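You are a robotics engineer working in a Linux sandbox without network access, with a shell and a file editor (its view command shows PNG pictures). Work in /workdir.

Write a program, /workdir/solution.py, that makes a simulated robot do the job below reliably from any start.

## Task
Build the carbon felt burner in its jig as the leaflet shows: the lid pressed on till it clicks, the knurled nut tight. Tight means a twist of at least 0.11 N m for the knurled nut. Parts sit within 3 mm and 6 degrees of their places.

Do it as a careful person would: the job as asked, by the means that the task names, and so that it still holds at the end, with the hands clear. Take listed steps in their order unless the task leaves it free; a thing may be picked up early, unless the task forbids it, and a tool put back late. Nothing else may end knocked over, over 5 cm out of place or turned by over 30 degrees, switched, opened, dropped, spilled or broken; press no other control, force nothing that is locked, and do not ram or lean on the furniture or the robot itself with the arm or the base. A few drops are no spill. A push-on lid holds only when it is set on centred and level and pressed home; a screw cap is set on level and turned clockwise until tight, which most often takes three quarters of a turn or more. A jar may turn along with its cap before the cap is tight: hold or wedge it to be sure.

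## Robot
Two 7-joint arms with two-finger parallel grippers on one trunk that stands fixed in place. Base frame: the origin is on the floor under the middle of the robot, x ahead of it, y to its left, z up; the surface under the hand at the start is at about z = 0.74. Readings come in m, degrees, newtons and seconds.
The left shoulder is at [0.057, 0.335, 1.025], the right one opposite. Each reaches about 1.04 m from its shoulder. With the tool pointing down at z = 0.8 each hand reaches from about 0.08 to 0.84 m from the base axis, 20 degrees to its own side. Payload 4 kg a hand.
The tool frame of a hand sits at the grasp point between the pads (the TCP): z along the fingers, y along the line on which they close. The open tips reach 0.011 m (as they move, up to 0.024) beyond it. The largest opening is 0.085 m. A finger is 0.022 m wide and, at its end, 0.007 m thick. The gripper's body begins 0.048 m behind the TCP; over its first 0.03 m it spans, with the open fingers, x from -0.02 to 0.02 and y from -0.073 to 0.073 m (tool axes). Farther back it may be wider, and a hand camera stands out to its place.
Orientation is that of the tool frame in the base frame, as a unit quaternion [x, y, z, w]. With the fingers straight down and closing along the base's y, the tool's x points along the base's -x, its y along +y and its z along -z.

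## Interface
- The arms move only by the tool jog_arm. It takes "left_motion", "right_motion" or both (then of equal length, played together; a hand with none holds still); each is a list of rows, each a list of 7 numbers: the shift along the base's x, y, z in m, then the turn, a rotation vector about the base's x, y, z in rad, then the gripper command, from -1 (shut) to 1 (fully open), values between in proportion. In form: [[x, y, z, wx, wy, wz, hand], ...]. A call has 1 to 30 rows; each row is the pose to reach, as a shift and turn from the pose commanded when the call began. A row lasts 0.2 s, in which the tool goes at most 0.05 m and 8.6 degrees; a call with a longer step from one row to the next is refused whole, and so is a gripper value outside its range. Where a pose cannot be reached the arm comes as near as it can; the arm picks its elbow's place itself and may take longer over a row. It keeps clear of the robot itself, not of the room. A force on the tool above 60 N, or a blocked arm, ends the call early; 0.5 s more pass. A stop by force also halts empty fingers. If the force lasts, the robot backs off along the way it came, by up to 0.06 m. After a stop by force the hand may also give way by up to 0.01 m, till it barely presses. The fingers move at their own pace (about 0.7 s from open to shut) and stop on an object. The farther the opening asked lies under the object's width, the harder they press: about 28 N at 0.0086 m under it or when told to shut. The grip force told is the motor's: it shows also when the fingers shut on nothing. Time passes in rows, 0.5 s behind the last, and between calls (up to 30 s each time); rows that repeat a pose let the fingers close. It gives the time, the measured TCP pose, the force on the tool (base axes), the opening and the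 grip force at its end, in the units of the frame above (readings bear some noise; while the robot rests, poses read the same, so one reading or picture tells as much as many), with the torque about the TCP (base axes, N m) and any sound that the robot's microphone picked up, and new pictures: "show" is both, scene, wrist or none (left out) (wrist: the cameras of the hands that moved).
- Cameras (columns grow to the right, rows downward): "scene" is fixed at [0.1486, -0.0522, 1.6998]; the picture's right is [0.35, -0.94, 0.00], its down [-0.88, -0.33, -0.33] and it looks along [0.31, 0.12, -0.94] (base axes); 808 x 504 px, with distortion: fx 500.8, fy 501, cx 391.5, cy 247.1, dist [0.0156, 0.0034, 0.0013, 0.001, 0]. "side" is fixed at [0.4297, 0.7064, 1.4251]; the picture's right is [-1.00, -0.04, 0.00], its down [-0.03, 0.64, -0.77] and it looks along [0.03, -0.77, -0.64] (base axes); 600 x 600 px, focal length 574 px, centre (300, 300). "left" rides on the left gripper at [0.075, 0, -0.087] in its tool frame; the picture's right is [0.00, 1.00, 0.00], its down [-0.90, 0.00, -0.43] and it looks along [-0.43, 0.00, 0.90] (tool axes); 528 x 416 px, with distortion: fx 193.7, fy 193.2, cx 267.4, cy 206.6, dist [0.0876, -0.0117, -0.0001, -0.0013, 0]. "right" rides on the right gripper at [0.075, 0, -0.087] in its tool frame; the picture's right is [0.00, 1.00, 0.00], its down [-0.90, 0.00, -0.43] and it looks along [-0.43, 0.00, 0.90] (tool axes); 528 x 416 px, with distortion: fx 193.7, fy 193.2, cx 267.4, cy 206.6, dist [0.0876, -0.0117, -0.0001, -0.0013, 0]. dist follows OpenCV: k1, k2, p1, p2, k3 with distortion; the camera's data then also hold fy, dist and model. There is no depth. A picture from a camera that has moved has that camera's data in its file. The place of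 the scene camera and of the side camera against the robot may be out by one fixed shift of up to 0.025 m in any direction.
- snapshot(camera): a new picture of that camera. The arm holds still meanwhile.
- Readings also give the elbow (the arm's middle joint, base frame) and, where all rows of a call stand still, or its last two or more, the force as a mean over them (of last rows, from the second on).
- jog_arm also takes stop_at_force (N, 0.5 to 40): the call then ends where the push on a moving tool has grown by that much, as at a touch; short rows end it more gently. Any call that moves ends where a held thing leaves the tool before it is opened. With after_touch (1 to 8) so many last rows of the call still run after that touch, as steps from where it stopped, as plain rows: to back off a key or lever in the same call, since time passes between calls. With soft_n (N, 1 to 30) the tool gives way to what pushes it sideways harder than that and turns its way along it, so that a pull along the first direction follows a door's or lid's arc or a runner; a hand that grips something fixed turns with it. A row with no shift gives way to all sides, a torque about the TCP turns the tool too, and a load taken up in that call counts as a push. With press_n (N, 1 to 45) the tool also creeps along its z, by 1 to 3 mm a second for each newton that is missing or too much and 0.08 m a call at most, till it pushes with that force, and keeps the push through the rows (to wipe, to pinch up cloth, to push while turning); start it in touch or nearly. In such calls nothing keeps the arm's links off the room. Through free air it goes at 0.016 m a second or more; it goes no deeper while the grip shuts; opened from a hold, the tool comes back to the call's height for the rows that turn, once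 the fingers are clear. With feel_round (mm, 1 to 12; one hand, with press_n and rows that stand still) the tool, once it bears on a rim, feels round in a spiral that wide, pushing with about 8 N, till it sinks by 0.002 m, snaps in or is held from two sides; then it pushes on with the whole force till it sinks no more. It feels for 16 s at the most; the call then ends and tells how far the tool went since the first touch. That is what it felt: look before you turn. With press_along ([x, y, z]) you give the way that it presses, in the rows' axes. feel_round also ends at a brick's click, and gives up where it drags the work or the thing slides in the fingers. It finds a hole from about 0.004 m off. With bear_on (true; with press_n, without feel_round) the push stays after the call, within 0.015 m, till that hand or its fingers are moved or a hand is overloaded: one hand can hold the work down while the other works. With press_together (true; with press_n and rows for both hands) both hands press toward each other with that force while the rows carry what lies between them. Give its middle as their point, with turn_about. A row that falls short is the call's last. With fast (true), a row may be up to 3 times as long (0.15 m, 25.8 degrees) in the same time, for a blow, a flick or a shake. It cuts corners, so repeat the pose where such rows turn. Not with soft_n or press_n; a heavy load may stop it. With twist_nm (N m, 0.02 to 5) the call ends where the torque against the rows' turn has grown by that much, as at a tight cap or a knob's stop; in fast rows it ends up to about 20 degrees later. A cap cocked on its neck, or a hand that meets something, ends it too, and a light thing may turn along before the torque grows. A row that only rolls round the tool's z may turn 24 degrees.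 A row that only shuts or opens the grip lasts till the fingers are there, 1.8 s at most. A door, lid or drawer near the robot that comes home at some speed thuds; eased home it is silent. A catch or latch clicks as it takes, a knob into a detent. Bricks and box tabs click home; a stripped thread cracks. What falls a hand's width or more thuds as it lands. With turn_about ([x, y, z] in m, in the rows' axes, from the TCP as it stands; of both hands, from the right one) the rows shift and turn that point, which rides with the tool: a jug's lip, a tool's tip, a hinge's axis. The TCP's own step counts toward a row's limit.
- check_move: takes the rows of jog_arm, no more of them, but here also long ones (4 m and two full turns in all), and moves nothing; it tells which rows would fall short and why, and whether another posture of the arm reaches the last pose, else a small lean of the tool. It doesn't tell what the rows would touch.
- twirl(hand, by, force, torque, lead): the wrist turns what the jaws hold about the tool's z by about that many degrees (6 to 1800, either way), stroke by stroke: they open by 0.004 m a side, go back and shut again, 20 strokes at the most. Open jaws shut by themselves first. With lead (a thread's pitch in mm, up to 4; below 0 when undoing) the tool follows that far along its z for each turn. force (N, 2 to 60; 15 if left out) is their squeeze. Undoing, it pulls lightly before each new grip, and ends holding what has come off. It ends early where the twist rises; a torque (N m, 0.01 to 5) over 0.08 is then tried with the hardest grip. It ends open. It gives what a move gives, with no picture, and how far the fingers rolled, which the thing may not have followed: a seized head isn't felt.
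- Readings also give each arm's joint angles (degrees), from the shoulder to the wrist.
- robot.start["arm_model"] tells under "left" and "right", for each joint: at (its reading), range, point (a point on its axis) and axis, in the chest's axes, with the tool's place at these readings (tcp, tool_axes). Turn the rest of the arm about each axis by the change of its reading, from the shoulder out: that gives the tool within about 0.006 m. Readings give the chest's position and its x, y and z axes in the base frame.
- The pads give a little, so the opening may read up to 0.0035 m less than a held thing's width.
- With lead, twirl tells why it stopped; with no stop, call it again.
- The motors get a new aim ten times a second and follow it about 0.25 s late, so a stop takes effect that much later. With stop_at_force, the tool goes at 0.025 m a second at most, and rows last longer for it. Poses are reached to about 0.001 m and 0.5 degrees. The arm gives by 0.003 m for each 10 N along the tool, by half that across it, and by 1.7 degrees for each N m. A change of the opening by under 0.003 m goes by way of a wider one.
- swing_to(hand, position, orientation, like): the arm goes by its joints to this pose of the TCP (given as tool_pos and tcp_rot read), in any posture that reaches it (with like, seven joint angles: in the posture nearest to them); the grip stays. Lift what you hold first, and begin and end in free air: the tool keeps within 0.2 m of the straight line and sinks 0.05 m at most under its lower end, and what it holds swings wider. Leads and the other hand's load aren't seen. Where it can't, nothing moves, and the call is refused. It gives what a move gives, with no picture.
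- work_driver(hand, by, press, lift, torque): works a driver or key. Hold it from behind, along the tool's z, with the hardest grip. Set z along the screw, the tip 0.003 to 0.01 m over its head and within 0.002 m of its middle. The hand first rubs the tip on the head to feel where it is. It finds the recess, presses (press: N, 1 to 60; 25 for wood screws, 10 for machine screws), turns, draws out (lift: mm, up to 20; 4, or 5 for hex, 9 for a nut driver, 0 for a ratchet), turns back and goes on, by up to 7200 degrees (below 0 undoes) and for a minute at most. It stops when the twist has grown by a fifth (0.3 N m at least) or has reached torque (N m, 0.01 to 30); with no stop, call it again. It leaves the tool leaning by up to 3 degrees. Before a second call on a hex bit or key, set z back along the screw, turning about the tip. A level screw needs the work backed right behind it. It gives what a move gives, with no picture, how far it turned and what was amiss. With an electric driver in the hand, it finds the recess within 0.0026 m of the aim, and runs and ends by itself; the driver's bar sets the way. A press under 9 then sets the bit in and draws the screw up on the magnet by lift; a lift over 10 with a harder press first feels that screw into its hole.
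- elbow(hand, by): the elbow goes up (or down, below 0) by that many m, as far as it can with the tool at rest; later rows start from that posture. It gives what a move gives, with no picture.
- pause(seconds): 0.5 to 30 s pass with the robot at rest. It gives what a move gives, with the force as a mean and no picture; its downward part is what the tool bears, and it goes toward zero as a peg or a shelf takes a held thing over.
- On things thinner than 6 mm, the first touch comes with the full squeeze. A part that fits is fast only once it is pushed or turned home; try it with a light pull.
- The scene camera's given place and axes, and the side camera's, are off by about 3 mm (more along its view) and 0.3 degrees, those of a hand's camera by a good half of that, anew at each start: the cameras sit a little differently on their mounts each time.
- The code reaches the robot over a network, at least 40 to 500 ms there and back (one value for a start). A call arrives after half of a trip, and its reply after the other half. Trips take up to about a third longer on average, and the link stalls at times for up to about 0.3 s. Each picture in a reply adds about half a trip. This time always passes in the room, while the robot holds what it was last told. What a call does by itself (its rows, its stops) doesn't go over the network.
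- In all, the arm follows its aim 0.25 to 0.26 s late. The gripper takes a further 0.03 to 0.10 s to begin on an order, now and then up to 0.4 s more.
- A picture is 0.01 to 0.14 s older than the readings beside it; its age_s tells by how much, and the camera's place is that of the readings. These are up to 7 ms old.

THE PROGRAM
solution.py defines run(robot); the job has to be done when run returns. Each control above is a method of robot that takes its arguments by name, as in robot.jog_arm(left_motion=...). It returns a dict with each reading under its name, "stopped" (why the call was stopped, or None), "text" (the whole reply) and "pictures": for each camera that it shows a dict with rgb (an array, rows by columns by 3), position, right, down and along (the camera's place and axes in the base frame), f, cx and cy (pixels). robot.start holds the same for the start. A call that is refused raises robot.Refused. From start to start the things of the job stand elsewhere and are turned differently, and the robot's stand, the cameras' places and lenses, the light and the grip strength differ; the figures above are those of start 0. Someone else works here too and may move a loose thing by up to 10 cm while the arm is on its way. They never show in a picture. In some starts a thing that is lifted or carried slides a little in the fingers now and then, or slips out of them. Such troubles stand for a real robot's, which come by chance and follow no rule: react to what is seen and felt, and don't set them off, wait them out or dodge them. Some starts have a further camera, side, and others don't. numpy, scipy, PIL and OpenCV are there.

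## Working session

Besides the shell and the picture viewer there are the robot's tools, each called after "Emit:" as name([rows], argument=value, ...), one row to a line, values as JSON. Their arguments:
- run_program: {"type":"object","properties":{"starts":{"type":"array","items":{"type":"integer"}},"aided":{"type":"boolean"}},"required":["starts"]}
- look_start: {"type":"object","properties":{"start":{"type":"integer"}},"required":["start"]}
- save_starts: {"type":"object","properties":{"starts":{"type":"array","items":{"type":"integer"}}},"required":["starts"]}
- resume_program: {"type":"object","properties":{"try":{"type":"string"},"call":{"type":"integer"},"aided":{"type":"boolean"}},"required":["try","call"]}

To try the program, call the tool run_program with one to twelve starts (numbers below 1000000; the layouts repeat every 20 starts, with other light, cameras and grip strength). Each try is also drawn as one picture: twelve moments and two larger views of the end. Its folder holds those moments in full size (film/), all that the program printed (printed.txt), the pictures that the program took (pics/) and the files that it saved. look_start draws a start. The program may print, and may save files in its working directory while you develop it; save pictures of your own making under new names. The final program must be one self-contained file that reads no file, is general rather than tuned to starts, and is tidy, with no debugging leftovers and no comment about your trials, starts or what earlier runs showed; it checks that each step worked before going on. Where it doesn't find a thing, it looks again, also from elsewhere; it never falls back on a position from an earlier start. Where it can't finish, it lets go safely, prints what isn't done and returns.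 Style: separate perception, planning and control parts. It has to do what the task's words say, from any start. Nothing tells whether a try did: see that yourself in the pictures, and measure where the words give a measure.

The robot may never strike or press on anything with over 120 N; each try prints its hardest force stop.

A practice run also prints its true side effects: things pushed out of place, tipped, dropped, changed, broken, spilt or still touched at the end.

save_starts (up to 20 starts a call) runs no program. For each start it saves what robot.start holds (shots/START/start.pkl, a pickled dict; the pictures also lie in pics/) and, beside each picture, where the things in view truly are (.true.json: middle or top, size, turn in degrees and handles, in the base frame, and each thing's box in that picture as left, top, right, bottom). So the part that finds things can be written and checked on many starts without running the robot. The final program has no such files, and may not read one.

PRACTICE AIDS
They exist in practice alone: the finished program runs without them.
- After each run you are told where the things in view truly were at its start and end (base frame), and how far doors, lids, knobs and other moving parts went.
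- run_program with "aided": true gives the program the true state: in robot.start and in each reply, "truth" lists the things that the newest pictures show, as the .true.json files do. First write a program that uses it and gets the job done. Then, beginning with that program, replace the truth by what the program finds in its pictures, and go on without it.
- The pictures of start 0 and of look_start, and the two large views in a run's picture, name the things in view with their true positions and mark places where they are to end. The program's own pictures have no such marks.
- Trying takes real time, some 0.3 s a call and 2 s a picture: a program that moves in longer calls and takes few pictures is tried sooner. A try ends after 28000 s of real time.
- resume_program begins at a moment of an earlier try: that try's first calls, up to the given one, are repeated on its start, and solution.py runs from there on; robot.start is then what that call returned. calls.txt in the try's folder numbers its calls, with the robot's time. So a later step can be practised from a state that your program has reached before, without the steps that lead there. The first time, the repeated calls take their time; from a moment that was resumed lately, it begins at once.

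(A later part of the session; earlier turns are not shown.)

```bash
cd /workdir; cat src/a_head.py src/b_geometry.py src/c_view.py src/e_fit.py
```

```text
import itertools
import re
from dataclasses import dataclass, field, replace
from functools import cached_property, lru_cache

import cv2
import numpy as np
from scipy.spatial.transform import Rotation

# ======================================================================================
# The job: sizes in metres, heights in the base frame
# ======================================================================================

TABLE_TOP, BOARD_TOP, JIG_TOP = 0.740, 0.752, 0.764
BOARD_HALF = np.array([0.13, 0.21])
JIG_HALF, TIN_HALF, STUD_TOP = 0.045, 0.035, 0.808
LEAFLET_HALF, LEAFLET_TOP, LEAFLET_LEAN = 0.21, 1.005, 36.0
PEG_ON_BOARD = np.array([-0.060, 0.166, 0.0])
NUT_PITCH_MM = 0.8
NUT_TWIRL, NUT_TWISTS = 0.16, (0.17, 0.17, 0.15, 0.135, 0.125)      # N m, with a margin over the 0.11 asked for


@dataclass(frozen=True)
class Part:
    """A round part. Its drawing is in mm: radii, and heights from its lower face."""
    name: str
    material: str
    solid: tuple            # rings of material: (inner radius, outer radius, bottom, top)
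    edges: tuple            # circles that show as an edge: (radius, height)
    lines: tuple = ()       # circles that show as a thin bright line
    cover: tuple = ()       # rings of other parts that hide some of it
    reversible: bool = True
    grip: float = 0.0       # how far below its top the finger tips go
    press_opening: float = 0.0      # at which the finger tips meet its top alone
    entry: float = 0.0      # the height of its lower face when it meets the burner
    seat: float = 0.0       # and when it is home
    travel: float = 0.0     # the last of the way there, which takes pressing or screwing
    probe: float = 0.003    # how far past its loose seat the hand feels for it

    @property
    def loose_seat(self):
        return self.seat + self.travel

    @property
    def tipping(self):
        """The tilt, in degrees, from which it no longer falls back onto its lower face."""
        _, radius, bottom, top = self.solid[0]
        return np.degrees(np.arctan2(2 * radius, top - bottom))

    @property
    def flat(self):
        """Whether it would hardly stay on its side."""
        return self.tipping > 73

    @property
    def radius(self):
        return max(ring[1] for ring in self.solid) / 1000

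    @property
    def height(self):
        return max(ring[3] for ring in self.solid) / 1000


TIN = Part("burner tin", "steel", ((26.2, 27.8, 0, 15),), (), ((27, 15),), reversible=False, seat=BOARD_TOP)
TUBE = Part("brass core tube", "brass", ((3, 6.25, 0, 31.5),),
            ((6.3, 31), (2.9, 31), (5.9, 0.3), (2.9, 0.3)), grip=0.012, press_opening=0.008, entry=STUD_TOP, seat=0.756)
FELT = Part("carbon felt coil", "black", ((7.1, 15.5, 0, 24),),
            ((15.4, 23.2), (7.1, 23.5), (15.2, 0.4), (7.5, 0.2)), grip=0.009, press_opening=0.018, entry=0.7875, seat=0.756)
WALL = Part("drilled inner wall", "steel", ((16.3, 18, 0, 24),),
            ((17.9, 0.2), (16.3, 0.2), (17.9, 23.8), (16.3, 23.8)), ((17, 23.6), (17, 0.4)),
            grip=0.009, press_opening=0.031, entry=0.780, seat=0.756)
WICK = Part("white wick ring", "white", ((18.5, 25.2, 0, 22),),
            ((25.3, 21.3), (18.6, 21.3), (25, 0.3), (19.3, 0)), grip=0.008, press_opening=0.042, entry=0.780, seat=0.756)
LID = Part("brown burner lid", "brown", ((28.5, 30, 0, 21), (19, 30, 18.5, 21)),
           ((29.9, 20.3), (29.8, 0)), ((19.2, 20.3),), reversible=False, grip=0.011, press_opening=0.042, entry=0.768, seat=0.761, travel=0.004, probe=0.0005)
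GAUZE = Part("gauze cover", "steel", ((19.8, 21.4, 0, 9), (3, 21.4, 6, 9)),
             ((6.8, 9), (2.7, 9), (21.4, 0)), ((20.6, 9),), reversible=False, grip=0.006, press_opening=0.028, entry=0.803, seat=0.782)
SPREADER = Part("brass flame spreader", "brass", ((3, 13.8, 3, 10), (3, 10, 0, 4)),
                ((13.9, 10), (3.1, 10), (13.7, 3), (10, 0)), reversible=False, grip=0.006, press_opening=0.012, entry=STUD_TOP, seat=0.791)
NUT = Part("knurled nut", "steel", ((3, 9.6, 0, 12),),
           ((9.7, 11.6), (3, 11.6), (9.5, 0.3), (3, 0.3)), grip=0.009, press_opening=0.008, entry=STUD_TOP, seat=0.801, travel=0.005, probe=0.004)
PARTS = (TUBE, FELT, WALL, WICK, LID, GAUZE, SPREADER, NUT)     # in the leaflet's order
# ======================================================================================
# Geometry
# ======================================================================================

UP = np.array([0.0, 0.0, 1.0])
TOOL_DOWN = np.diag([-1.0, 1.0, -1.0])


def unit(v):
    return v / np.linalg.norm(v, axis=-1, keepdims=True)


def turn(axis, degrees):
    return Rotation.from_rotvec(unit(np.asarray(axis, float)) * np.radians(degrees)).as_matrix()


def heading(degrees):
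    return np.array([np.cos(np.radians(degrees)), np.sin(np.radians(degrees)), 0.0])


def tool_rotation(yaw=0.0, pitch=0.0):
    """Fingers down; a positive pitch lifts the camera's side, the yaw turns about the vertical."""
    return turn(UP, yaw) @ turn([0, 1, 0], pitch) @ TOOL_DOWN


def angle_between(a, b):
    return np.degrees(np.arccos(np.clip(np.dot(unit(a), unit(b)), -1, 1)))


def frame_about(axis):
    """Rows: two directions across the axis, then the axis."""
    first = unit(np.cross(axis, np.eye(3)[np.argmin(np.abs(axis))]))
    return np.stack([first, np.cross(axis, first), axis])


def box_corners(x, y, z):
    return np.array(list(itertools.product(x, y, z)), float)


def finger_reach(width):
    """How far the finger tips stand beyond the TCP at this opening."""
    return np.sqrt(0.05715 ** 2 - (width / 2 - 0.00544) ** 2) - 0.0325


def gripper_hulls(width):
    """Convex pieces of the gripper as corner points in the tool frame."""
    tip, half = finger_reach(width), width / 2
    hulls = [box_corners((-0.02, 0.02), (-0.04, 0.04), (-0.078, -0.048))]
    for side in (-1, 1):
        pad = box_corners((-0.011, 0.011), (side * half, side * (half + 0.0075)), (tip - 0.038, tip))
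        back = box_corners((-0.008, 0.008), (side * half, side * (half + 0.016)), (tip - 0.04, tip - 0.026))
        joint = box_corners((-0.02, 0.02), (side * half, side * (half + 0.03)), (tip - 0.055, tip - 0.044))
        root = box_corners((-0.02, 0.02), (side * 0.008, side * (half / 2 + 0.052)), (-0.085, -0.075))
        hulls += [np.vstack([pad, back]), np.vstack([joint, root])]
    return hulls


@dataclass(frozen=True)
class Pose:
    """Where a round part is: its middle, and its axis from the lower face to the upper one."""
    centre: np.ndarray
    axis: np.ndarray = field(default_factory=UP.copy)

    @property
    def tilt(self):
        return angle_between(self.axis, UP)

    def seen_from(self, position, rotation):
        """The same pose in the frame of a tool."""
        return Pose((self.centre - position) @ rotation, self.axis @ rotation)

    def carried_by(self, position, rotation):
        """A pose in the frame of a tool, in the base frame."""
        return Pose(position + rotation @ self.centre, rotation @ self.axis)
# ======================================================================================
# Perception: pictures
# ======================================================================================

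CAMERA_IN_TOOL = np.array([0.075, 0.0, -0.087])
CAMERA_AXES_IN_TOOL = np.array([[0.0, 1.0, 0.0], [-0.9026, 0.0, -0.4305], [-0.4305, 0.0, 0.9026]])


PACKING = 4096


def packed(image):
    """An image of values within 8 of zero, in half the memory; sample() unpacks it."""
    return np.round(image * PACKING).astype(np.int16)


def sample(image, uv, how=cv2.INTER_LINEAR):
    """The image's values at pixel positions of any shape; zero outside of it."""
    flat = np.asarray(uv, np.float32).reshape(-1, 2)
    count = len(flat)
    grid = np.concatenate([flat, np.zeros((512 - count % 512, 2), np.float32)]).reshape(-1, 512, 2)
    values = cv2.remap(image, grid, None, how)
    if image.dtype == np.int16:
        values = values * np.float32(1 / PACKING)
    return values.reshape((-1,) + image.shape[2:])[:count].reshape(uv.shape[:-1] + image.shape[2:])


def blur(image, sigma):
    return cv2.GaussianBlur(image, (0, 0), sigma)


def masked_blur(image, mask, sigma):
    weight = mask.astype(np.float32)
    return blur(image * weight, sigma) / (blur(weight, sigma) + 1e-4)


def ramp(value, low, high):
    """0 at low, 1 at high, flat beyond."""
    return np.clip((value - low) / (high - low), 0, 1)


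@dataclass
class Camera:
    """What is learnt about a hand's camera in the course of the job."""
    mount: np.ndarray = field(default_factory=lambda: np.zeros(6))      # shift and turn in its own axes
    offset: np.ndarray = field(default_factory=lambda: np.zeros(3))     # from its told place to the arm's reading
    wood: np.ndarray = None                                             # the colours of board and mat
    mat: np.ndarray = None


class View:
    """A picture of a hand's camera, with the camera's pose and the pixels that the gripper leaves free."""

    def __init__(self, picture, camera, width):
        self.camera = camera
        self.rgb = np.asarray(picture["rgb"])[..., :3]
        self.focal = np.array([picture["f"], picture.get("fy", picture["f"])], float)
        self.principal = np.array([picture["cx"], picture["cy"]], float)
        self.distortion = np.array(picture.get("dist", np.zeros(5)), float)
        left, _, right = np.linalg.svd(np.array([picture["right"], picture["down"], picture["along"]], float))
        self.told_axes, self.told_position = left @ right, np.array(picture["position"], float)
        self.tool_rotation = self.told_axes.T @ CAMERA_AXES_IN_TOOL
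        self.set_mount(camera.mount)
        self.free = self._free_pixels(width)

    @property
    def tool_position(self):
        return self.told_position + self.camera.offset - self.tool_rotation @ CAMERA_IN_TOOL

    def set_mount(self, mount):
        self.position = self.told_position + self.camera.offset + mount[:3] @ self.told_axes
        self.axes = Rotation.from_rotvec(-mount[3:]).as_matrix() @ self.told_axes

    def project(self, points):
        local = (points - self.position) @ self.axes.T
        depth = np.maximum(local[..., 2], 0.004)
        x, y = np.clip(local[..., 0] / depth, -2, 2), np.clip(local[..., 1] / depth, -2, 2)
        k1, k2, p1, p2, k3 = self.distortion
        r2 = np.minimum(x * x + y * y, 3.2)
        gain = 1 + r2 * (k1 + r2 * (k2 + r2 * k3))
        bent = np.stack([x * gain + 2 * p1 * x * y + p2 * (r2 + 2 * x * x),
                         y * gain + 2 * p2 * x * y + p1 * (r2 + 2 * y * y)], -1)
        return bent * self.focal + self.principal

    def sees(self, points):
        return sample(self.free, self.project(points), cv2.INTER_NEAREST) > 0

    def _free_pixels(self, width):
        free = np.ones(self.rgb.shape[:2], np.uint8)
        for hull in gripper_hulls(width):
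            mix = np.linspace(0, 1, 5)[:, None, None, None]
            points = (mix * hull[:, None] + (1 - mix) * hull).reshape(-1, 3)
            uv = self.project(self.tool_position + points @ self.tool_rotation.T)
            cv2.fillConvexPoly(free, cv2.convexHull(np.round(uv).astype(np.int32)), 0)
        return cv2.erode(free, np.ones((7, 7), np.uint8), borderValue=0)

    def colour(self):
        """Brightness, red against green and yellow against blue, as logarithms."""
        red, green, blue = cv2.split(blur(np.log(self.rgb.astype(np.float32) + 12), 0.7))
        return cv2.merge([(red + green + blue) / 3, red - green, (red + green) / 2 - blue])

    def tones(self):
        """Brightness against the wood's; hue from wood (0) to mat (1); tint, which is 0 on both."""
        colour = self.colour() - self.camera.wood.astype(np.float32)
        span = (self.camera.mat - self.camera.wood)[1:].astype(np.float32)
        hue = colour[..., 1:] @ span / (span @ span)
        tint = colour[..., 1:] @ unit(np.array([-span[1], span[0]]))
        return colour[..., 0], hue, tint

    @cached_property
    def materials(self):
        """For each material, how much each pixel looks like it."""
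        light, hue, tint = self.tones()
        grey = ramp(tint, 0.02, 0.055) * ramp(hue, -0.1, 0.2)
        looks = {"brass": ramp(tint, -0.05, -0.13),
                 "brown": ramp(hue, -0.1, -0.45) * ramp(tint, -0.05, 0.0) * ramp(light, 0.0, -0.3) ** 0.25,
                 "black": grey * ramp(light, -0.5, -0.75),
                 "white": grey * ramp(light, -0.35, 0.0),
                 "steel": grey * ramp(light, -1.0, -0.65)}
        return {name: packed(look * self.free) for name, look in looks.items()}

    @cached_property
    def gradient(self):
        """Along columns and along rows, each for the three tones."""
        light, hue, tint = self.tones()
        mixed = cv2.merge([light, 0.45 * hue, 2.0 * tint])
        return [packed(cv2.Sobel(mixed, cv2.CV_32F, 1 - k, k, ksize=1) / 2) for k in (0, 1)]

    @cached_property
    def blue(self):
        """The channel in which a steel rim is brighter than all round it."""
        return packed(self.colour() @ [1, 0, -2 / 3])

    @cached_property
    def edge_field(self):
        """Each pixel's edge direction as a doubled angle; the length nears 1 on a clean edge."""
        gx, gy = (slope * np.float32(1 / PACKING) for slope in self.gradient)
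        xx, yy, xy = (blur((a * b).sum(2), 0.8) for a, b in ((gx, gx), (gy, gy), (gx, gy)))
        size = np.sqrt(xx + yy + 1e-9)
        scale = self.free / size / (size + 0.03)
        return packed(cv2.merge([(xx - yy) * scale, 2 * xy * scale]))
# ======================================================================================
# Perception: fitting the drawing of a part to pictures
# ======================================================================================

def hidden_by(solid, points, eye):
    """Which points, in a part's own frame and in mm, the part hides from the eye."""
    ray = eye - points
    a = (ray[:, :2] ** 2).sum(1) + 1e-9
    b = (points[:, :2] * ray[:, :2]).sum(1)
    c = (points[:, :2] ** 2).sum(1)
    rise = np.where(abs(ray[:, 2]) < 1e-6, 1e-6, ray[:, 2])
    hidden = np.zeros(len(points), bool)
    for inner, outer, bottom, top in solid:
        ends = np.sort([(bottom + 0.9 - points[:, 2]) / rise, (top - 0.9 - points[:, 2]) / rise], 0).clip(0, 1)
        far = (a * ends ** 2 + 2 * b * ends + c).max(0)
        t = np.clip(-b / a, ends[0], ends[1])
        near = a * t * t + 2 * b * t + c
        hidden |= (ends[1] > ends[0]) & (far > (inner + 0.5) ** 2) & (near < (outer - 0.5) ** 2)
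    return hidden


@dataclass
class Outline:
    """Points on the visible lines of a part, in the base frame."""
    points: np.ndarray
    tangents: np.ndarray
    outward: np.ndarray
    curve: np.ndarray       # which line of the drawing each point is on
    bright: np.ndarray      # a thin bright line rather than an edge
    weight: np.ndarray


@lru_cache(maxsize=None)
def circle_points(part):
    """Rows of radius, angle, height, curve, whether it is a bright line, whether a line and an edge coincide."""
    rows = []
    for index, (radius, height) in enumerate(part.edges + part.lines):
        doubled = any(abs(radius - r) < 1 and abs(height - z) < 1 for r, z in part.edges) and \
            any(abs(radius - r) < 1 and abs(height - z) < 1 for r, z in part.lines)
        number = 2 * int(20 * np.clip(radius / part.radius / 1000, 0.4, 1))
        rows += [(radius, (k + 0.5) * 2 * np.pi / number, height, index, index >= len(part.edges), doubled)
                 for k in range(number)]
    return np.array(rows, float)


def eye_frame(part, pose, view):
    """A frame of the part whose first axis points toward the camera, and the camera in it, in mm."""
    eye = (view.position - pose.centre) * 1000
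    toward = unit(eye - (eye @ pose.axis) * pose.axis + 1e-9)
    frame = np.stack([toward, np.cross(pose.axis, toward), pose.axis])
    return frame, frame @ eye + part.height * 500 * UP


def outline(part, pose, view):
    frame, eye = eye_frame(part, pose, view)
    half = part.height * 500
    radius, angle, height, curve, bright, doubled = circle_points(part).T
    facing = (height - half) * (eye[2] - half) > 0
    rows = np.c_[radius, angle, height, curve, bright, np.where(facing, 1, 0.5), 0 * angle]
    rows = rows[(doubled == 0) | (facing == (bright > 0))]
    _, radius, bottom, top = part.solid[0]
    if eye[0] > 3 * radius:
        number = int(np.clip(5 * (top - bottom) / radius, 2, 12))
        flanks = [(radius, side * np.arccos(radius / eye[0]), height, curve[-1] + 1, 0, 0.7, 1)
                  for side in (-1, 1) for height in np.linspace(bottom, top, number + 2)[1:-1]]
        rows = np.vstack([rows, flanks])
    outward = np.stack([np.cos(rows[:, 1]), np.sin(rows[:, 1]), np.zeros(len(rows))], 1)
    local = rows[:, :1] * outward + rows[:, 2:3] * UP
    shown = ~hidden_by(part.solid + part.cover, local, eye)
    rows, outward, local = rows[shown], outward[shown], local[shown]
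    tangents = np.where(rows[:, 6:] > 0, UP, outward[:, [1, 0, 2]] * [-1, 1, 0])
    return Outline(pose.centre + (local - half * UP) @ frame / 1000, tangents @ frame, outward @ frame,
                   rows[:, 3].astype(int), rows[:, 4] > 0, rows[:, 5])


def image_normals(view, points, tangents):
    uv = view.project(points)
    along = unit(view.project(points + 1e-4 * tangents) - uv + 1e-12)
    return uv, np.stack([-along[..., 1], along[..., 0]], -1)


def edge_offsets(view, points, tangents, reach, bright=False):
    """For each point: the pixels to the best edge across it, its clarity, and pixels per metre of shift."""
    uv, normal = image_normals(view, points, tangents)
    steps = np.arange(-reach - 0.25, reach + 0.3, 0.25)
    line = uv[:, None] + steps[None, :, None] * normal[:, None]
    gx, gy = (sample(g, line, cv2.INTER_CUBIC) for g in view.gradient)
    strength = np.linalg.norm(gx * normal[:, None, :1] + gy * normal[:, None, 1:], axis=2)
    if np.any(bright):
        middle, left, right = (sample(view.blue, line[bright] + k * normal[bright, None], cv2.INTER_CUBIC)
                               for k in (0, -1.5, 1.5))
        strength[bright] = np.maximum(middle - (left + right) / 2, 0)
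    inner = strength[:, 1:-1]
    peaks = (inner >= strength[:, :-2]) & (inner > strength[:, 2:])
    appeal = peaks * np.sqrt(inner) * np.exp(-(steps[1:-1] / reach) ** 2)
    best, row = appeal.argmax(1) + 1, np.arange(len(uv))
    before, peak, after = (strength[row, best + k] for k in (-1, 0, 1))
    found = (appeal.max(1) > 0) & (sample(view.free, uv, cv2.INTER_NEAREST) > 0)
    offset = steps[best] + 0.125 * (before - after) / np.minimum(before - 2 * peak + after, -1e-9)
    gain = np.stack([((view.project(points + 1e-5 * e) - uv) * normal).sum(1) * 1e5 for e in np.eye(3)], 1)
    return np.where(found, offset, 0), found * peak ** 2 / (peak ** 2 + 0.04 ** 2), gain


def refine_pose(part, pose, views, shift=(0.005, 0.005, 0.003), lean=(0.2, 0.2, 0.2), reaches=(3, 2.5, 2, 1.5, 1.5, 1.2, 1.2)):
    """Moves the drawing onto the edges in the views; shift and lean say how far it may be off."""
    curves = len(part.edges) + len(part.lines) + 1
    spread = np.r_[shift, lean, [0.0001] * curves] + 1e-8
    moved = np.zeros(len(spread))
    for reach in reaches:
        normal, pull = np.diag(spread ** -2), -moved / spread ** 2
        for view in views:
            shape = outline(part, pose, view)
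            points = shape.points + shape.outward * moved[6:][shape.curve, None]
            offset, clarity, gain = edge_offsets(view, points, shape.tangents, reach, shape.bright)
            jacobian = np.c_[gain, np.cross(points - pose.centre, gain),
                             np.eye(curves)[shape.curve] * (gain * shape.outward).sum(1, keepdims=True)]
            weight = shape.weight * clarity / (1 + (offset / (0.4 * reach)) ** 2)
            normal += jacobian.T @ (jacobian * weight[:, None])
            pull += jacobian.T @ (weight * offset)
        step = np.linalg.solve(normal, pull)
        moved += step
        pose = Pose(pose.centre + step[:3], Rotation.from_rotvec(step[3:6]).apply(pose.axis))
    return pose


RING = np.array([heading(15 * k + 7.5) for k in range(24)])


def surface_points(part, pose, view):
    """Points on the part's end face and flank, with how squarely the camera sees each."""
    frame, eye = eye_frame(part, pose, view)
    inner, outer, bottom, top = part.solid[-1] if eye[2] > part.height * 500 else part.solid[0]
    level = top if eye[2] > part.height * 500 else bottom
    face = RING * (inner + outer) / 2 + level * UP
    _, radius, bottom, top = part.solid[0]
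    near = RING[RING[:, 0] > 0.5] * radius
    flank = np.vstack([near + (bottom + share * (top - bottom)) * UP for share in (0.25, 0.5, 0.75)])
    slant = abs(unit(eye - level * UP))
    weight = np.r_[np.full(len(face), slant[2] ** 2), np.full(len(flank), 0.5 * slant[0] ** 2)]
    return pose.centre + (np.vstack([face, flank]) / 1000 - part.height / 2 * UP) @ frame, weight


def surround_pixels(part, pose, view):
    """Pixels just outside of the part's silhouette."""
    gap = 0.001 + 3 * np.linalg.norm(view.position - pose.centre) / view.focal[0]
    ends = np.vstack([RING * (part.radius + gap) + side * (part.height + gap) / 2 * UP for side in (-1, 1)])
    uv = view.project(pose.centre + ends @ frame_about(pose.axis)).astype(np.float32)
    return cv2.convexHull(uv)[:, 0]


def exactness(part, pose, views):
    """The share of the drawing that lies on an edge to within a fraction of a pixel."""
    hits, weights = [], []
    for view in views:
        shape = outline(part, pose, view)
        offset, clarity, _ = edge_offsets(view, shape.points, shape.tangents, 1.5, shape.bright)
        hits.append(clarity * np.exp(-(offset / 0.7) ** 2))
        weights.append(shape.weight * view.sees(shape.points) + 1e-9)
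    return np.average(np.concatenate(hits), weights=np.concatenate(weights))


def match(part, pose, views, shifts=np.zeros((1, 3))):
    """How well the part at this pose, moved by each of the shifts, explains the views: about 0 to 1.5."""
    totals, counts = np.zeros((3, len(shifts))), np.full((3, len(shifts)), 1e-6)
    for view in views:
        slide = (view.project(pose.centre + shifts) - view.project(pose.centre))[:, None].astype(np.float32)
        shape = outline(part, pose, view)
        uv, normal = image_normals(view, shape.points, shape.tangents)
        doubled = np.stack([normal[:, 0] ** 2 - normal[:, 1] ** 2, 2 * normal[:, 0] * normal[:, 1]], 1)
        looks = view.materials[part.material]
        surface, squareness = surface_points(part, pose, view)
        surface, outside = view.project(surface), surround_pixels(part, pose, view)
        terms = ((uv, shape.weight, (sample(view.edge_field, uv + slide) * doubled).sum(2)),
                 (surface, squareness, sample(looks, surface + slide)),
                 (outside, np.ones(len(outside)), sample(looks, outside + slide)))
        for k, (pixels, weight, values) in enumerate(terms):
            totals[k] += values @ weight
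            counts[k] += np.maximum(sample(view.free, pixels + slide, cv2.INTER_NEAREST) @ weight, 0.3 * weight.sum())
    edges, inside, outside = totals / counts
    return edges + 0.6 * (inside - outside)
```

```bash
cd /workdir; cat src/f_bench.py src/f_calib.py; cat src/g_parts.py
```

```text
# ======================================================================================
# Perception: the board, the jig and the leaflet
# ======================================================================================

@dataclass
class Bench:
    """The things that stay where they are."""
    board: np.ndarray           # the middle of the board, at z = 0
    yaw: float
    tin: np.ndarray             # the foot of the tin's axis, at z = 0
    leaflet: tuple = None       # the middle of its lower edge, and the direction in which it leans away
    built: list = field(default_factory=list)       # the parts that are in the burner

    def on_board(self, points):
        """Points in the board's own frame."""
        return (points - self.board) @ turn(UP, self.yaw)

    def height(self, points, margin=0.0):
        """The top of the table, board or jig under each point."""
        local = self.on_board(points)[..., :2]
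        from_tin = abs(local - self.on_board(self.tin)[:2]).max(-1)
        return np.where(from_tin < JIG_HALF + margin, JIG_TOP,
                        np.where((abs(local) < BOARD_HALF + margin).all(-1), BOARD_TOP, TABLE_TOP))

    def in_jig(self, points):
        return abs(self.on_board(points) - self.on_board(self.tin))[..., :2].max(-1) < TIN_HALF

    def ground(self, points):
        """What a loose part could rest on under each point: the height, with the burner as it now stands."""
        inside = self.in_jig(points)
        top = np.where(inside, TUBE.seat, self.height(points))
        if inside.any():
            radius = 1000 * np.linalg.norm((points - self.tin)[..., :2], axis=-1)
            for part in [TIN] + self.built:
                for inner, outer, _, high in part.solid:
                    over = (radius > inner - 1) & (radius < outer + 1)
                    top = np.where(over, np.maximum(top, part.seat + high / 1000), top)
        return top

    def leaflet_gap(self, points):
        """How far each point is from the leaflet's wedge; negative inside."""
        if self.leaflet is None:
            return np.ones(points.shape[:-1])
        foot, away = self.leaflet
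        lean = np.radians(LEAFLET_LEAN)
        relative = points - foot
        before = relative[..., 2] * np.sin(lean) - relative @ away * np.cos(lean)
        beside = abs(relative @ np.cross(UP, away)) - LEAFLET_HALF
        return np.maximum(np.maximum(before, beside), points[..., 2] - LEAFLET_TOP)


class Plan:
    """A grid over the table, for laying pictures onto level planes."""

    def __init__(self, step, x=(0.12, 0.95), y=(-0.6, 0.6)):
        self.step = step
        self.points = np.stack(np.broadcast_arrays(np.arange(*x, step)[:, None], np.arange(*y, step), 0.0), -1)

    def lay(self, views, picture_of, height):
        """The mean over the views of picture_of(view) at each grid point, and how much it was seen."""
        points = self.points + np.asarray(height)[..., None] * UP
        total = weights = 0
        for view in views:
            uv = view.project(points)
            weight = sample(view.free, uv, cv2.INTER_NEAREST) * 0.08 / ((points - view.position) ** 2).sum(-1)
            total, weights = total + weight * sample(picture_of(view), uv), weights + weight
        return (total / (weights + 1e-6)).astype(np.float32), weights

    def best_pattern(self, image, pattern, size, yaws):
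        """The place and yaw at which pattern(x, y), which reaches size from its middle, fits the image best."""
        reach = np.arange(-int(size / self.step), int(size / self.step) + 1) * self.step
        local = np.stack(np.broadcast_arrays(reach[:, None], reach, 0.0), -1)
        best = (-np.inf,)
        for yaw in yaws:
            kernel = pattern(*np.moveaxis(local @ turn(UP, yaw), -1, 0)[:2]).astype(np.float32)
            fit = cv2.filter2D(image, -1, kernel / abs(kernel).sum(), borderType=cv2.BORDER_CONSTANT)
            best = max(best, (float(fit.max()), int(fit.argmax()), yaw))
        return best[0], self.points.reshape(-1, 3)[best[1]].copy(), float(best[2])


def find_bench(views):
    """The board as a patch of wood colour of its size, and the tin as the grey square on it; or None."""
    plan = Plan(0.003)
    warmth, seen = plan.lay(views, lambda view: view.colour()[..., 1:].sum(-1), BOARD_TOP)
    seen = seen > 0
    wood = (ramp(warmth - np.percentile(warmth[seen], 30), 0.25, 0.45) * 2 - 1) * seen
    _, board, yaw = plan.best_pattern(
        wood, lambda x, y: rectangle(x, y, BOARD_HALF) * 2 - rectangle(x, y, BOARD_HALF + 0.02), 0.28, range(-90, 90, 2))
    bench = Bench(board, yaw, board)
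    inside = (abs(bench.on_board(plan.points)[..., :2]) < BOARD_HALF - 0.004).all(-1)
    fit, bench.tin, _ = plan.best_pattern(
        (-wood * inside).astype(np.float32),
        lambda x, y: rectangle(x, y, (TIN_HALF,) * 2) * 2 - rectangle(x, y, (0.05, 0.05)), 0.075, [yaw])
    return bench if wood[inside].mean() > 0.5 and fit > 0.5 else None


def rectangle(x, y, half):
    return ((abs(x) < half[0]) & (abs(y) < half[1])).astype(float)


def learn_colours(camera, views, bench):
    plan = Plan(0.006)
    beyond = (abs(bench.on_board(plan.points)[..., :2]) - BOARD_HALF).max(-1)
    for name, area in (("wood", beyond < -0.01), ("mat", (beyond > 0.015) & (beyond < 0.06))):
        points = plan.points[area] + BOARD_TOP * UP
        colours = [sample(view.colour(), view.project(points))[view.sees(points)] for view in views]
        setattr(camera, name, np.median(np.vstack(colours), 0))


def refine_board(bench, views):
    """Fits the board's upper edges."""
    along = np.linspace(-0.95, 0.95, 40)
    sides = [(np.eye(3)[k] * side * BOARD_HALF[k] + np.outer(along * BOARD_HALF[1 - k], np.eye(3)[1 - k]),
              np.tile(np.eye(3)[1 - k], (len(along), 1))) for k in (0, 1) for side in (-1, 1)]
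    local, directions = (np.vstack(column) for column in zip(*sides))
    for reach in (6, 4, 3, 2):
        rotation = turn(UP, bench.yaw)
        arms = local @ rotation.T
        normal, pull = np.diag([1e4, 1e4, 1e2]), np.zeros(3)
        for view in views:
            offset, clarity, gain = edge_offsets(view, bench.board + arms + BOARD_TOP * UP, directions @ rotation.T, reach)
            jacobian = np.c_[gain[:, :2], np.cross(arms, gain)[:, 2]]
            weight = clarity / (1 + (offset / (0.4 * reach)) ** 2)
            normal += jacobian.T @ (jacobian * weight[:, None])
            pull += jacobian.T @ (weight * offset)
        step = np.linalg.solve(normal, pull)
        bench.board, bench.yaw = bench.board + [step[0], step[1], 0], bench.yaw + np.degrees(step[2])


def find_leaflet(views):
    """The leaflet by its lower edge, where white paper begins on the table; or None."""
    plan = Plan(0.003)
    white, seen = plan.lay(views, lambda view: view.materials["white"], TABLE_TOP)
    fit, foot, yaw = plan.best_pattern(
        ((2 * white - 1) * (seen > 0)).astype(np.float32),
        lambda x, y: rectangle(x - 0.006, y, (0.006, LEAFLET_HALF)) * 2 - rectangle(x, y, (0.012, LEAFLET_HALF + 0.03)),
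        0.25, range(-45, 46))
    return (foot + TABLE_TOP * UP - 0.005 * heading(yaw), heading(yaw)) if fit > 0.45 else None
def mount_equations(views, points, slope, masks, error):
    """Normal equations for the change of the common mount, and of each view's own, that evens out the error."""
    jacobian = np.zeros((len(views), len(points), 6 + 6 * len(views)))
    for i, view in enumerate(views):
        ray = points - view.position
        across = slope - np.outer((slope * ray).sum(1) / ray[:, 2], UP)
        jacobian[i, :, :6] = np.c_[across @ view.axes.T, np.cross(ray, across) @ view.axes.T]
        jacobian[i, :, 6 + 6 * i:12 + 6 * i] = jacobian[i, :, :6]
    jacobian -= ((masks / masks.sum(0))[..., None] * jacobian).sum(0)
    jacobian = jacobian.reshape(error.size, -1)
    weight = (masks / (1 + (error / 0.08) ** 2)).ravel() / 0.3 ** 2
    return jacobian.T @ (np.c_[jacobian, error.ravel()] * weight[:, None])


def calibrate_mount(views, bench):
    """The camera's true seat on the hand, from pictures of the board taken while it turns on the spot.

    The pictures are laid onto the board's plane and the mount is changed until they agree.
    """
    spread = np.r_[[0.002] * 3, [0.003] * 3, np.tile([0.0002] * 3 + [0.0006] * 3, len(views))]
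    state = np.zeros(len(spread))
    for step in np.repeat([0.003, 0.0015, 0.001], 2):
        points = Plan(step, (-0.13, 0.11), (-0.15, 0.15)).points + bench.tin
        points[..., 2] = np.clip(bench.height(points, 0.004), BOARD_TOP, JIG_TOP - 0.002)
        images, masks = [], []
        for view, own in zip(views, state[6:].reshape(-1, 6)):
            view.set_mount(state[:6] + own)
            seen = view.sees(points)
            flat = sample(blur(view.colour()[..., 0], 400 * step), view.project(points))
            images.append(np.tanh((masked_blur(flat, seen, 1.2) - masked_blur(flat, seen, 3.6)) / 0.15))
            masks.append(cv2.erode(seen.astype(np.float32), np.ones((7, 7), np.uint8)))
        images, masks = np.array(images), np.array(masks)
        mean = (masks * images).sum(0) / np.maximum(masks.sum(0), 1)
        slope = np.stack([*np.gradient(mean, step), np.zeros_like(mean)], -1)
        used = np.argwhere((masks.sum(0) >= 2) & (np.linalg.norm(slope, axis=-1) * step > 0.008))
        equations = sum(mount_equations(views, points[i, j], slope[i, j], masks[:, i, j], images[:, i, j] - mean[i, j])
                        for i, j in (batch.T for batch in np.array_split(used, len(used) // 2000 + 1)) if len(i))
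        equations = equations + np.c_[np.diag(spread ** -2), -state / spread ** 2]
        state += np.linalg.solve(equations[:, :-1], equations[:, -1])
    return state[:6]
# ======================================================================================
# Perception: finding the loose parts
# ======================================================================================

LEVEL = (0.004, 0.004, 0.0005), (0, 0, 0.3)     # the play of a part that stands or lies level


@dataclass
class Sighting:
    part: Part
    pose: Pose
    score: float


def hull_points(part, pose):
    """Points on the rims and the flank of a part."""
    rings = {(radius, height) for inner, outer, bottom, top in part.solid
             for radius, height in ((inner, bottom), (outer, bottom), (outer, top), (inner, top),
                                    ((inner + outer) / 2, bottom), (outer, (bottom + top) / 2))}
    local = np.vstack([RING * radius + height * UP for radius, height in sorted(rings)]) / 1000
    return pose.centre + (local - part.height / 2 * UP) @ frame_about(pose.axis)


def resting_height(part, axis, places, bench):
    """The height of the part's middle when it is let down at each of the places with this axis."""
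    hull = hull_points(part, Pose(np.zeros(3), axis))
    hull = hull[hull[:, 2] < hull[:, 2].min() + JIG_TOP - TABLE_TOP]
    return (bench.ground(places[:, None] + hull) - hull[:, 2]).max(1)


def possible_axes(part):
    axes = [UP] + [turn(heading(yaw), tilt) @ UP for tilt, step in ((15, 45), (29, 30), (45, 30), (68, 30))
                   for yaw in range(0, 360, step)] + [heading(yaw) for yaw in range(0, 180, 15)]
    return axes if part.reversible else axes + [-axis for axis in axes[:9]]


def nearest_views(views, place, count):
    """The views that show the place best."""
    def remoteness(view):
        around = place + np.vstack([RING[::4] * 0.02, np.zeros(3)])
        return np.linalg.norm(view.position - place) / (view.sees(around).mean() + 1e-3) ** 2
    return [view for view in sorted(views, key=remoteness)[:count] if remoteness(view) < 2]


def rate(part, pose, views, bench):
    """A sighting whose score also counts whether the part could rest like that."""
    if part.reversible and pose.axis[2] < 0:
        pose = Pose(pose.centre, -pose.axis)
    nudged = [turn(direction, 7) @ pose.axis for direction in RING[::3] @ frame_about(pose.axis)]
    rest, *others = (resting_height(part, axis, pose.centre[None], bench)[0] for axis in [pose.axis] + nudged)
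    if bench.in_jig(pose.centre):
        doubt = 0.1 * ramp(pose.centre[2] - rest, 0.002, 0.01)
    else:
        doubt = 0.3 * ramp(abs(pose.centre[2] - rest), 0.002, 0.01) + 0.15 * ramp(rest - min(others), 0.0002, 0.001)
    doubt += 0.1 * (pose.tilt > 100) + 0.3 * (part.flat and abs(pose.axis[2]) < 0.35)
    doubt += 0.25 * ramp((abs(bench.on_board(pose.centre)[:2]) - BOARD_HALF).max(), 0.14, 0.24)
    return Sighting(part, pose, match(part, pose, views)[0] + 0.04 * is_square(pose.axis) - doubt)


def certainty(seen, views):
    """The score, with a reward for a drawing that fits closely: over 1 for a part that is really there."""
    return seen.score + 0.6 * exactness(seen.part, seen.pose, views)


def is_square(axis):
    """Whether a part with this axis stands or lies exactly level."""
    return min(abs(axis[2]), 1 - abs(axis[2])) < 1e-5


def settled(part, pose, bench):
    """A level part's height is known better from the ground that it stands on than from pictures."""
    height = resting_height(part, pose.axis, pose.centre[None], bench)[0]
    if is_square(pose.axis) and abs(height - pose.centre[2]) < 0.003:
        return Pose(np.r_[pose.centre[:2], height], pose.axis)
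    return pose


def upper_end_first(part, pose, known_axis, bench):
    """Where both ends look alike, the upper one is as it was let go, or else points up and off the board."""
    if known_axis is None:
        beyond = bench.on_board(pose.centre)[:2] / BOARD_HALF
        known_axis = UP + 0.3 * turn(UP, bench.yaw) @ np.r_[beyond ** 5 / (np.linalg.norm(beyond ** 5) + 1e-9), 0]
    return Pose(pose.centre, -pose.axis) if part.reversible and pose.axis @ known_axis < 0 else pose


def search_part(part, place, views, bench, reach, sinks=(0,)):
    """The best pose of the part within reach of the place, whichever way it stands, leans or lies.

    It is tried at each of the sinks below the height at which it would come to rest from above.
    """
    views = nearest_views(views, place, 5 if len(views) == 5 else 4)
    if not views:
        return None
    step = min(0.0025, 0.012 * min(np.linalg.norm(view.position - place) for view in views))
    grid = np.arange(-int(reach / step), int(reach / step) + 1) * step
    places = box_corners(grid, grid, [0])
    places = place * [1, 1, 0] + places[np.linalg.norm(places, axis=1) <= reach]
    around = np.vstack([RING * (reach + part.radius + part.height) * share for share in (0.5, 1)])
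    uneven = np.ptp(bench.ground(place + around)) > 0
    guesses = []
    for axis in possible_axes(part):
        if is_square(axis) or uneven:
            resting = places + np.outer(resting_height(part, axis, places, bench), UP)
            for centres in (resting - sink * UP for sink in sinks):
                middle = Pose(centres.mean(0), axis)
                scores = match(part, middle, views, centres - middle.centre)
                guesses.append((scores.max() - 0.1 * (axis[2] < -0.1), Pose(centres[scores.argmax()], axis)))
    guesses = [pose for _, pose in sorted(guesses, key=lambda guess: -guess[0])]
    poses = [refine_pose(part, pose, views) for pose in guesses[:4]]
    squares = [pose for pose in guesses if is_square(pose.axis)][:2]
    if poses[0].tilt < 20:
        squares.append(Pose(np.r_[poses[0].centre[:2], resting_height(part, UP, poses[0].centre[None], bench)]))
    poses = [pose for pose in poses if pose.tilt > 7] + [refine_pose(part, pose, views, *LEVEL) for pose in squares]
    return max((rate(part, pose, views, bench) for pose in poses), key=lambda seen: certainty(seen, views))


def open_ground(plan, views, bench):
    """Where on the grid a loose part could be told from its surroundings: not at large things or off the table."""
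    strange, _ = plan.lay(views, lambda view: ramp(abs(view.tones()[2]), 0.02, 0.055).astype(np.float32), BOARD_TOP)
    ground = (bench.leaflet_gap(plan.points + TABLE_TOP * UP) > 0.008) & (bench.height(plan.points, -0.004) < JIG_TOP)
    _, labels, stats, _ = cv2.connectedComponentsWithStats(((strange > 0.5) & ground).astype(np.uint8))
    large = (stats[:, 2:4].max(1) * plan.step > 0.14)[labels] & (labels > 0)
    return ground & (cv2.dilate(large.astype(np.uint8), np.ones((9, 9), np.uint8)) == 0)


def likely_places(part, plan, ground, views, bench):
    """Places where a lone patch of the part's material and size shows, the clearest first."""
    height = blur(np.minimum(bench.height(plan.points), BOARD_TOP), 4) + 0.75 * part.height
    looks, _ = plan.lay(views, lambda view: view.materials[part.material], height)
    size = max(part.radius, part.height / 3) + 0.002
    reach = np.arange(-int(size / plan.step) - 8, int(size / plan.step) + 9) * plan.step
    distance = np.hypot(reach[:, None], reach)
    disc, ring = distance < size, abs(distance - size - 0.011) < 0.004
    patch = cv2.filter2D((looks * ground).astype(np.float32), -1, disc / disc.sum() - 1.5 * ring / ring.sum())
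    patch = blur(patch, 1.5) * ground
    peaks = (patch == cv2.dilate(patch, (distance < min(size + 0.008, 0.017)).astype(np.uint8))) & (patch > 0.06)
    return (plan.points + height[..., None] * UP)[peaks][np.argsort(-patch[peaks])]


def overlap(part, place, other):
    return np.linalg.norm((place - other.pose.centre)[:2]) < 0.9 * max(part.radius, other.part.radius) + 0.004


def find_parts(parts, views, bench, margin, spare=1):
    """Sightings of as many of the parts as the views show, no two of them on one spot.

    They are looked for up to the margin beyond the board, each at so many spare places.
    """
    plan = Plan(0.002)
    ground = open_ground(plan, views, bench) & (abs(bench.on_board(plan.points)[..., :2]) < BOARD_HALF + margin).all(-1)
    candidates = []
    for part in sorted(parts, key=lambda part: (part.material == "steel", -part.radius)):
        taken = [other for other in candidates if other.score > (1.0 if other.part.material != part.material else 1.15)]
        places = [place for place in likely_places(part, plan, ground, views, bench)
                  if not any(overlap(part, place, other) for other in taken)]
        for place in places[:spare + sum(other.material == part.material for other in PARTS)]:
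            sighting = search_part(part, place, views, bench, 0.007 + 0.2 * max(part.radius, part.height))
            if sighting and sighting.score > 0.5:
                candidates.append(sighting)
                if sighting.score > 1.2:
                    break
    found = {}
    for sighting in sorted(candidates, key=lambda sighting: -sighting.score - 8 * sighting.part.radius):
        if sighting.part not in found and not any(
                overlap(sighting.part, sighting.pose.centre, other) for other in found.values()):
            found[sighting.part] = sighting
    return found


# ======================================================================================
# Perception: parts in the hand and in the burner
# ======================================================================================

def seated_pose(part, axis_foot):
    return Pose(axis_foot * [1, 1, 0] + (part.seat + part.height / 2) * UP)


def upper_drawing(part):
    """The drawing of a part of which only the top shows."""
    high = part.height * 1000 - 2
    return replace(part, edges=tuple(edge for edge in part.edges if edge[1] > high),
                   lines=tuple(line for line in part.lines if line[1] > high),
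                   solid=tuple((inner, outer, max(bottom, high), top)
                               for inner, outer, bottom, top in part.solid if top > high))


def measure_tin(bench, views):
    """The foot of the tin's axis from its rim, which the parts built in so far partly hide."""
    cover = tuple((inner, outer, bottom + 1000 * (part.seat - BOARD_TOP), top + 1000 * (part.seat - BOARD_TOP))
                  for part in bench.built for inner, outer, bottom, top in part.solid)
    drawing, pose = replace(TIN, cover=cover), seated_pose(TIN, bench.tin)
    if not bench.built:
        grid = np.arange(-0.008, 0.0081, 0.0005)
        shifts = box_corners(grid, grid, [0])
        pose = Pose(pose.centre + shifts[line_brightness(drawing, pose, views, shifts).argmax()])
    pose = refine_pose(drawing, pose, views, (0.001, 0.001, 0.0005), (0, 0, 0), (2, 1.5, 1.2, 1.2))
    return pose.centre * [1, 1, 0]


def line_brightness(part, pose, views, shifts):
    """How well the part's bright lines, moved by each of the shifts, lie on bright lines of the views."""
    total = np.zeros(len(shifts))
    for view in views:
        shape = outline(part, pose, view)
        uv, normal = image_normals(view, shape.points[shape.bright] + shifts[:, None], shape.tangents[shape.bright])
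        middle, left, right = (sample(view.blue, uv + k * normal) for k in (0, -2, 2))
        total += np.tanh((middle - np.maximum(left, right)) / 0.1).clip(0).mean(1)
    return total


def measure_in_burner(part, bench, views):
    """A sighting of the part's top, at or above its seat."""
    drawing, seated = upper_drawing(part), seated_pose(part, bench.tin)
    grid = np.arange(-0.003, 0.0031, 0.00075)
    shifts = box_corners(grid, grid, np.arange(-0.001, part.entry - part.seat + 0.002, 0.001))
    best = Pose(seated.centre + shifts[match(drawing, seated, views, shifts).argmax()])
    lean = (0.1 if best.centre[2] > seated.centre[2] + 0.0025 else 0.01,) * 3
    pose = refine_pose(drawing, best, views, (0.002, 0.002, 0.002), lean, (2, 1.5, 1.2, 1.2))
    return Sighting(part, Pose(pose.centre) if pose.tilt < 4 else pose, match(drawing, pose, views)[0])


def find_in_jig(part, bench, views):
    """The best sighting of a part that sits on the burner, hangs on its stud or has fallen into the jig."""
    middle = bench.tin + 0.775 * UP
    sightings = [measure_in_burner(part, bench, views),
                 search_part(part, middle, views, bench, 0.015, np.arange(0, 0.0215, 0.003))]
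    if max(certainty(seen, views) for seen in sightings if seen) < 1.4:
        sightings += [search_part(part, middle + 0.031 * way, views, bench, 0.019, (0, 0.005)) for way in RING[::4]]
    return max(filter(None, sightings), key=lambda seen: certainty(seen, views))


def measure_in_hand(part, expected, view, loose=False):
    """A sighting of the held part, given and returned in the tool's frame; a loose one may have sunk or turned."""
    rotation, position = view.tool_rotation, view.tool_position
    across, depth = np.arange(-0.006, 0.0061, 0.0005), np.arange(-0.004, 0.0121, 0.001) if loose else [0]
    shifts = box_corners(across, [0], depth) @ rotation.T
    guesses = []
    for degrees in range(-24, 25, 4) if loose else [0]:
        pose = Pose(expected.centre, turn([0, 1, 0], degrees) @ expected.axis).carried_by(position, rotation)
        scores = match(part, pose, [view], shifts) - loose * 20 * abs(shifts @ rotation[:, 0])
        guesses.append((scores.max() - abs(degrees) / 500, Pose(pose.centre + shifts[scores.argmax()], pose.axis)))
    play = ((0.0003, 0.0003, 0.002), (0.05, 0.05, 0.05)) if loose else ((0.002, 0.002, 0.0001), (0, 0, 0))
    pose = refine_pose(part, max(guesses, key=lambda guess: guess[0])[1], [view], *play, (2.5, 2, 1.5, 1.2, 1.2))
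    return Sighting(part, pose.seen_from(position, rotation), match(part, pose, [view])[0])
```

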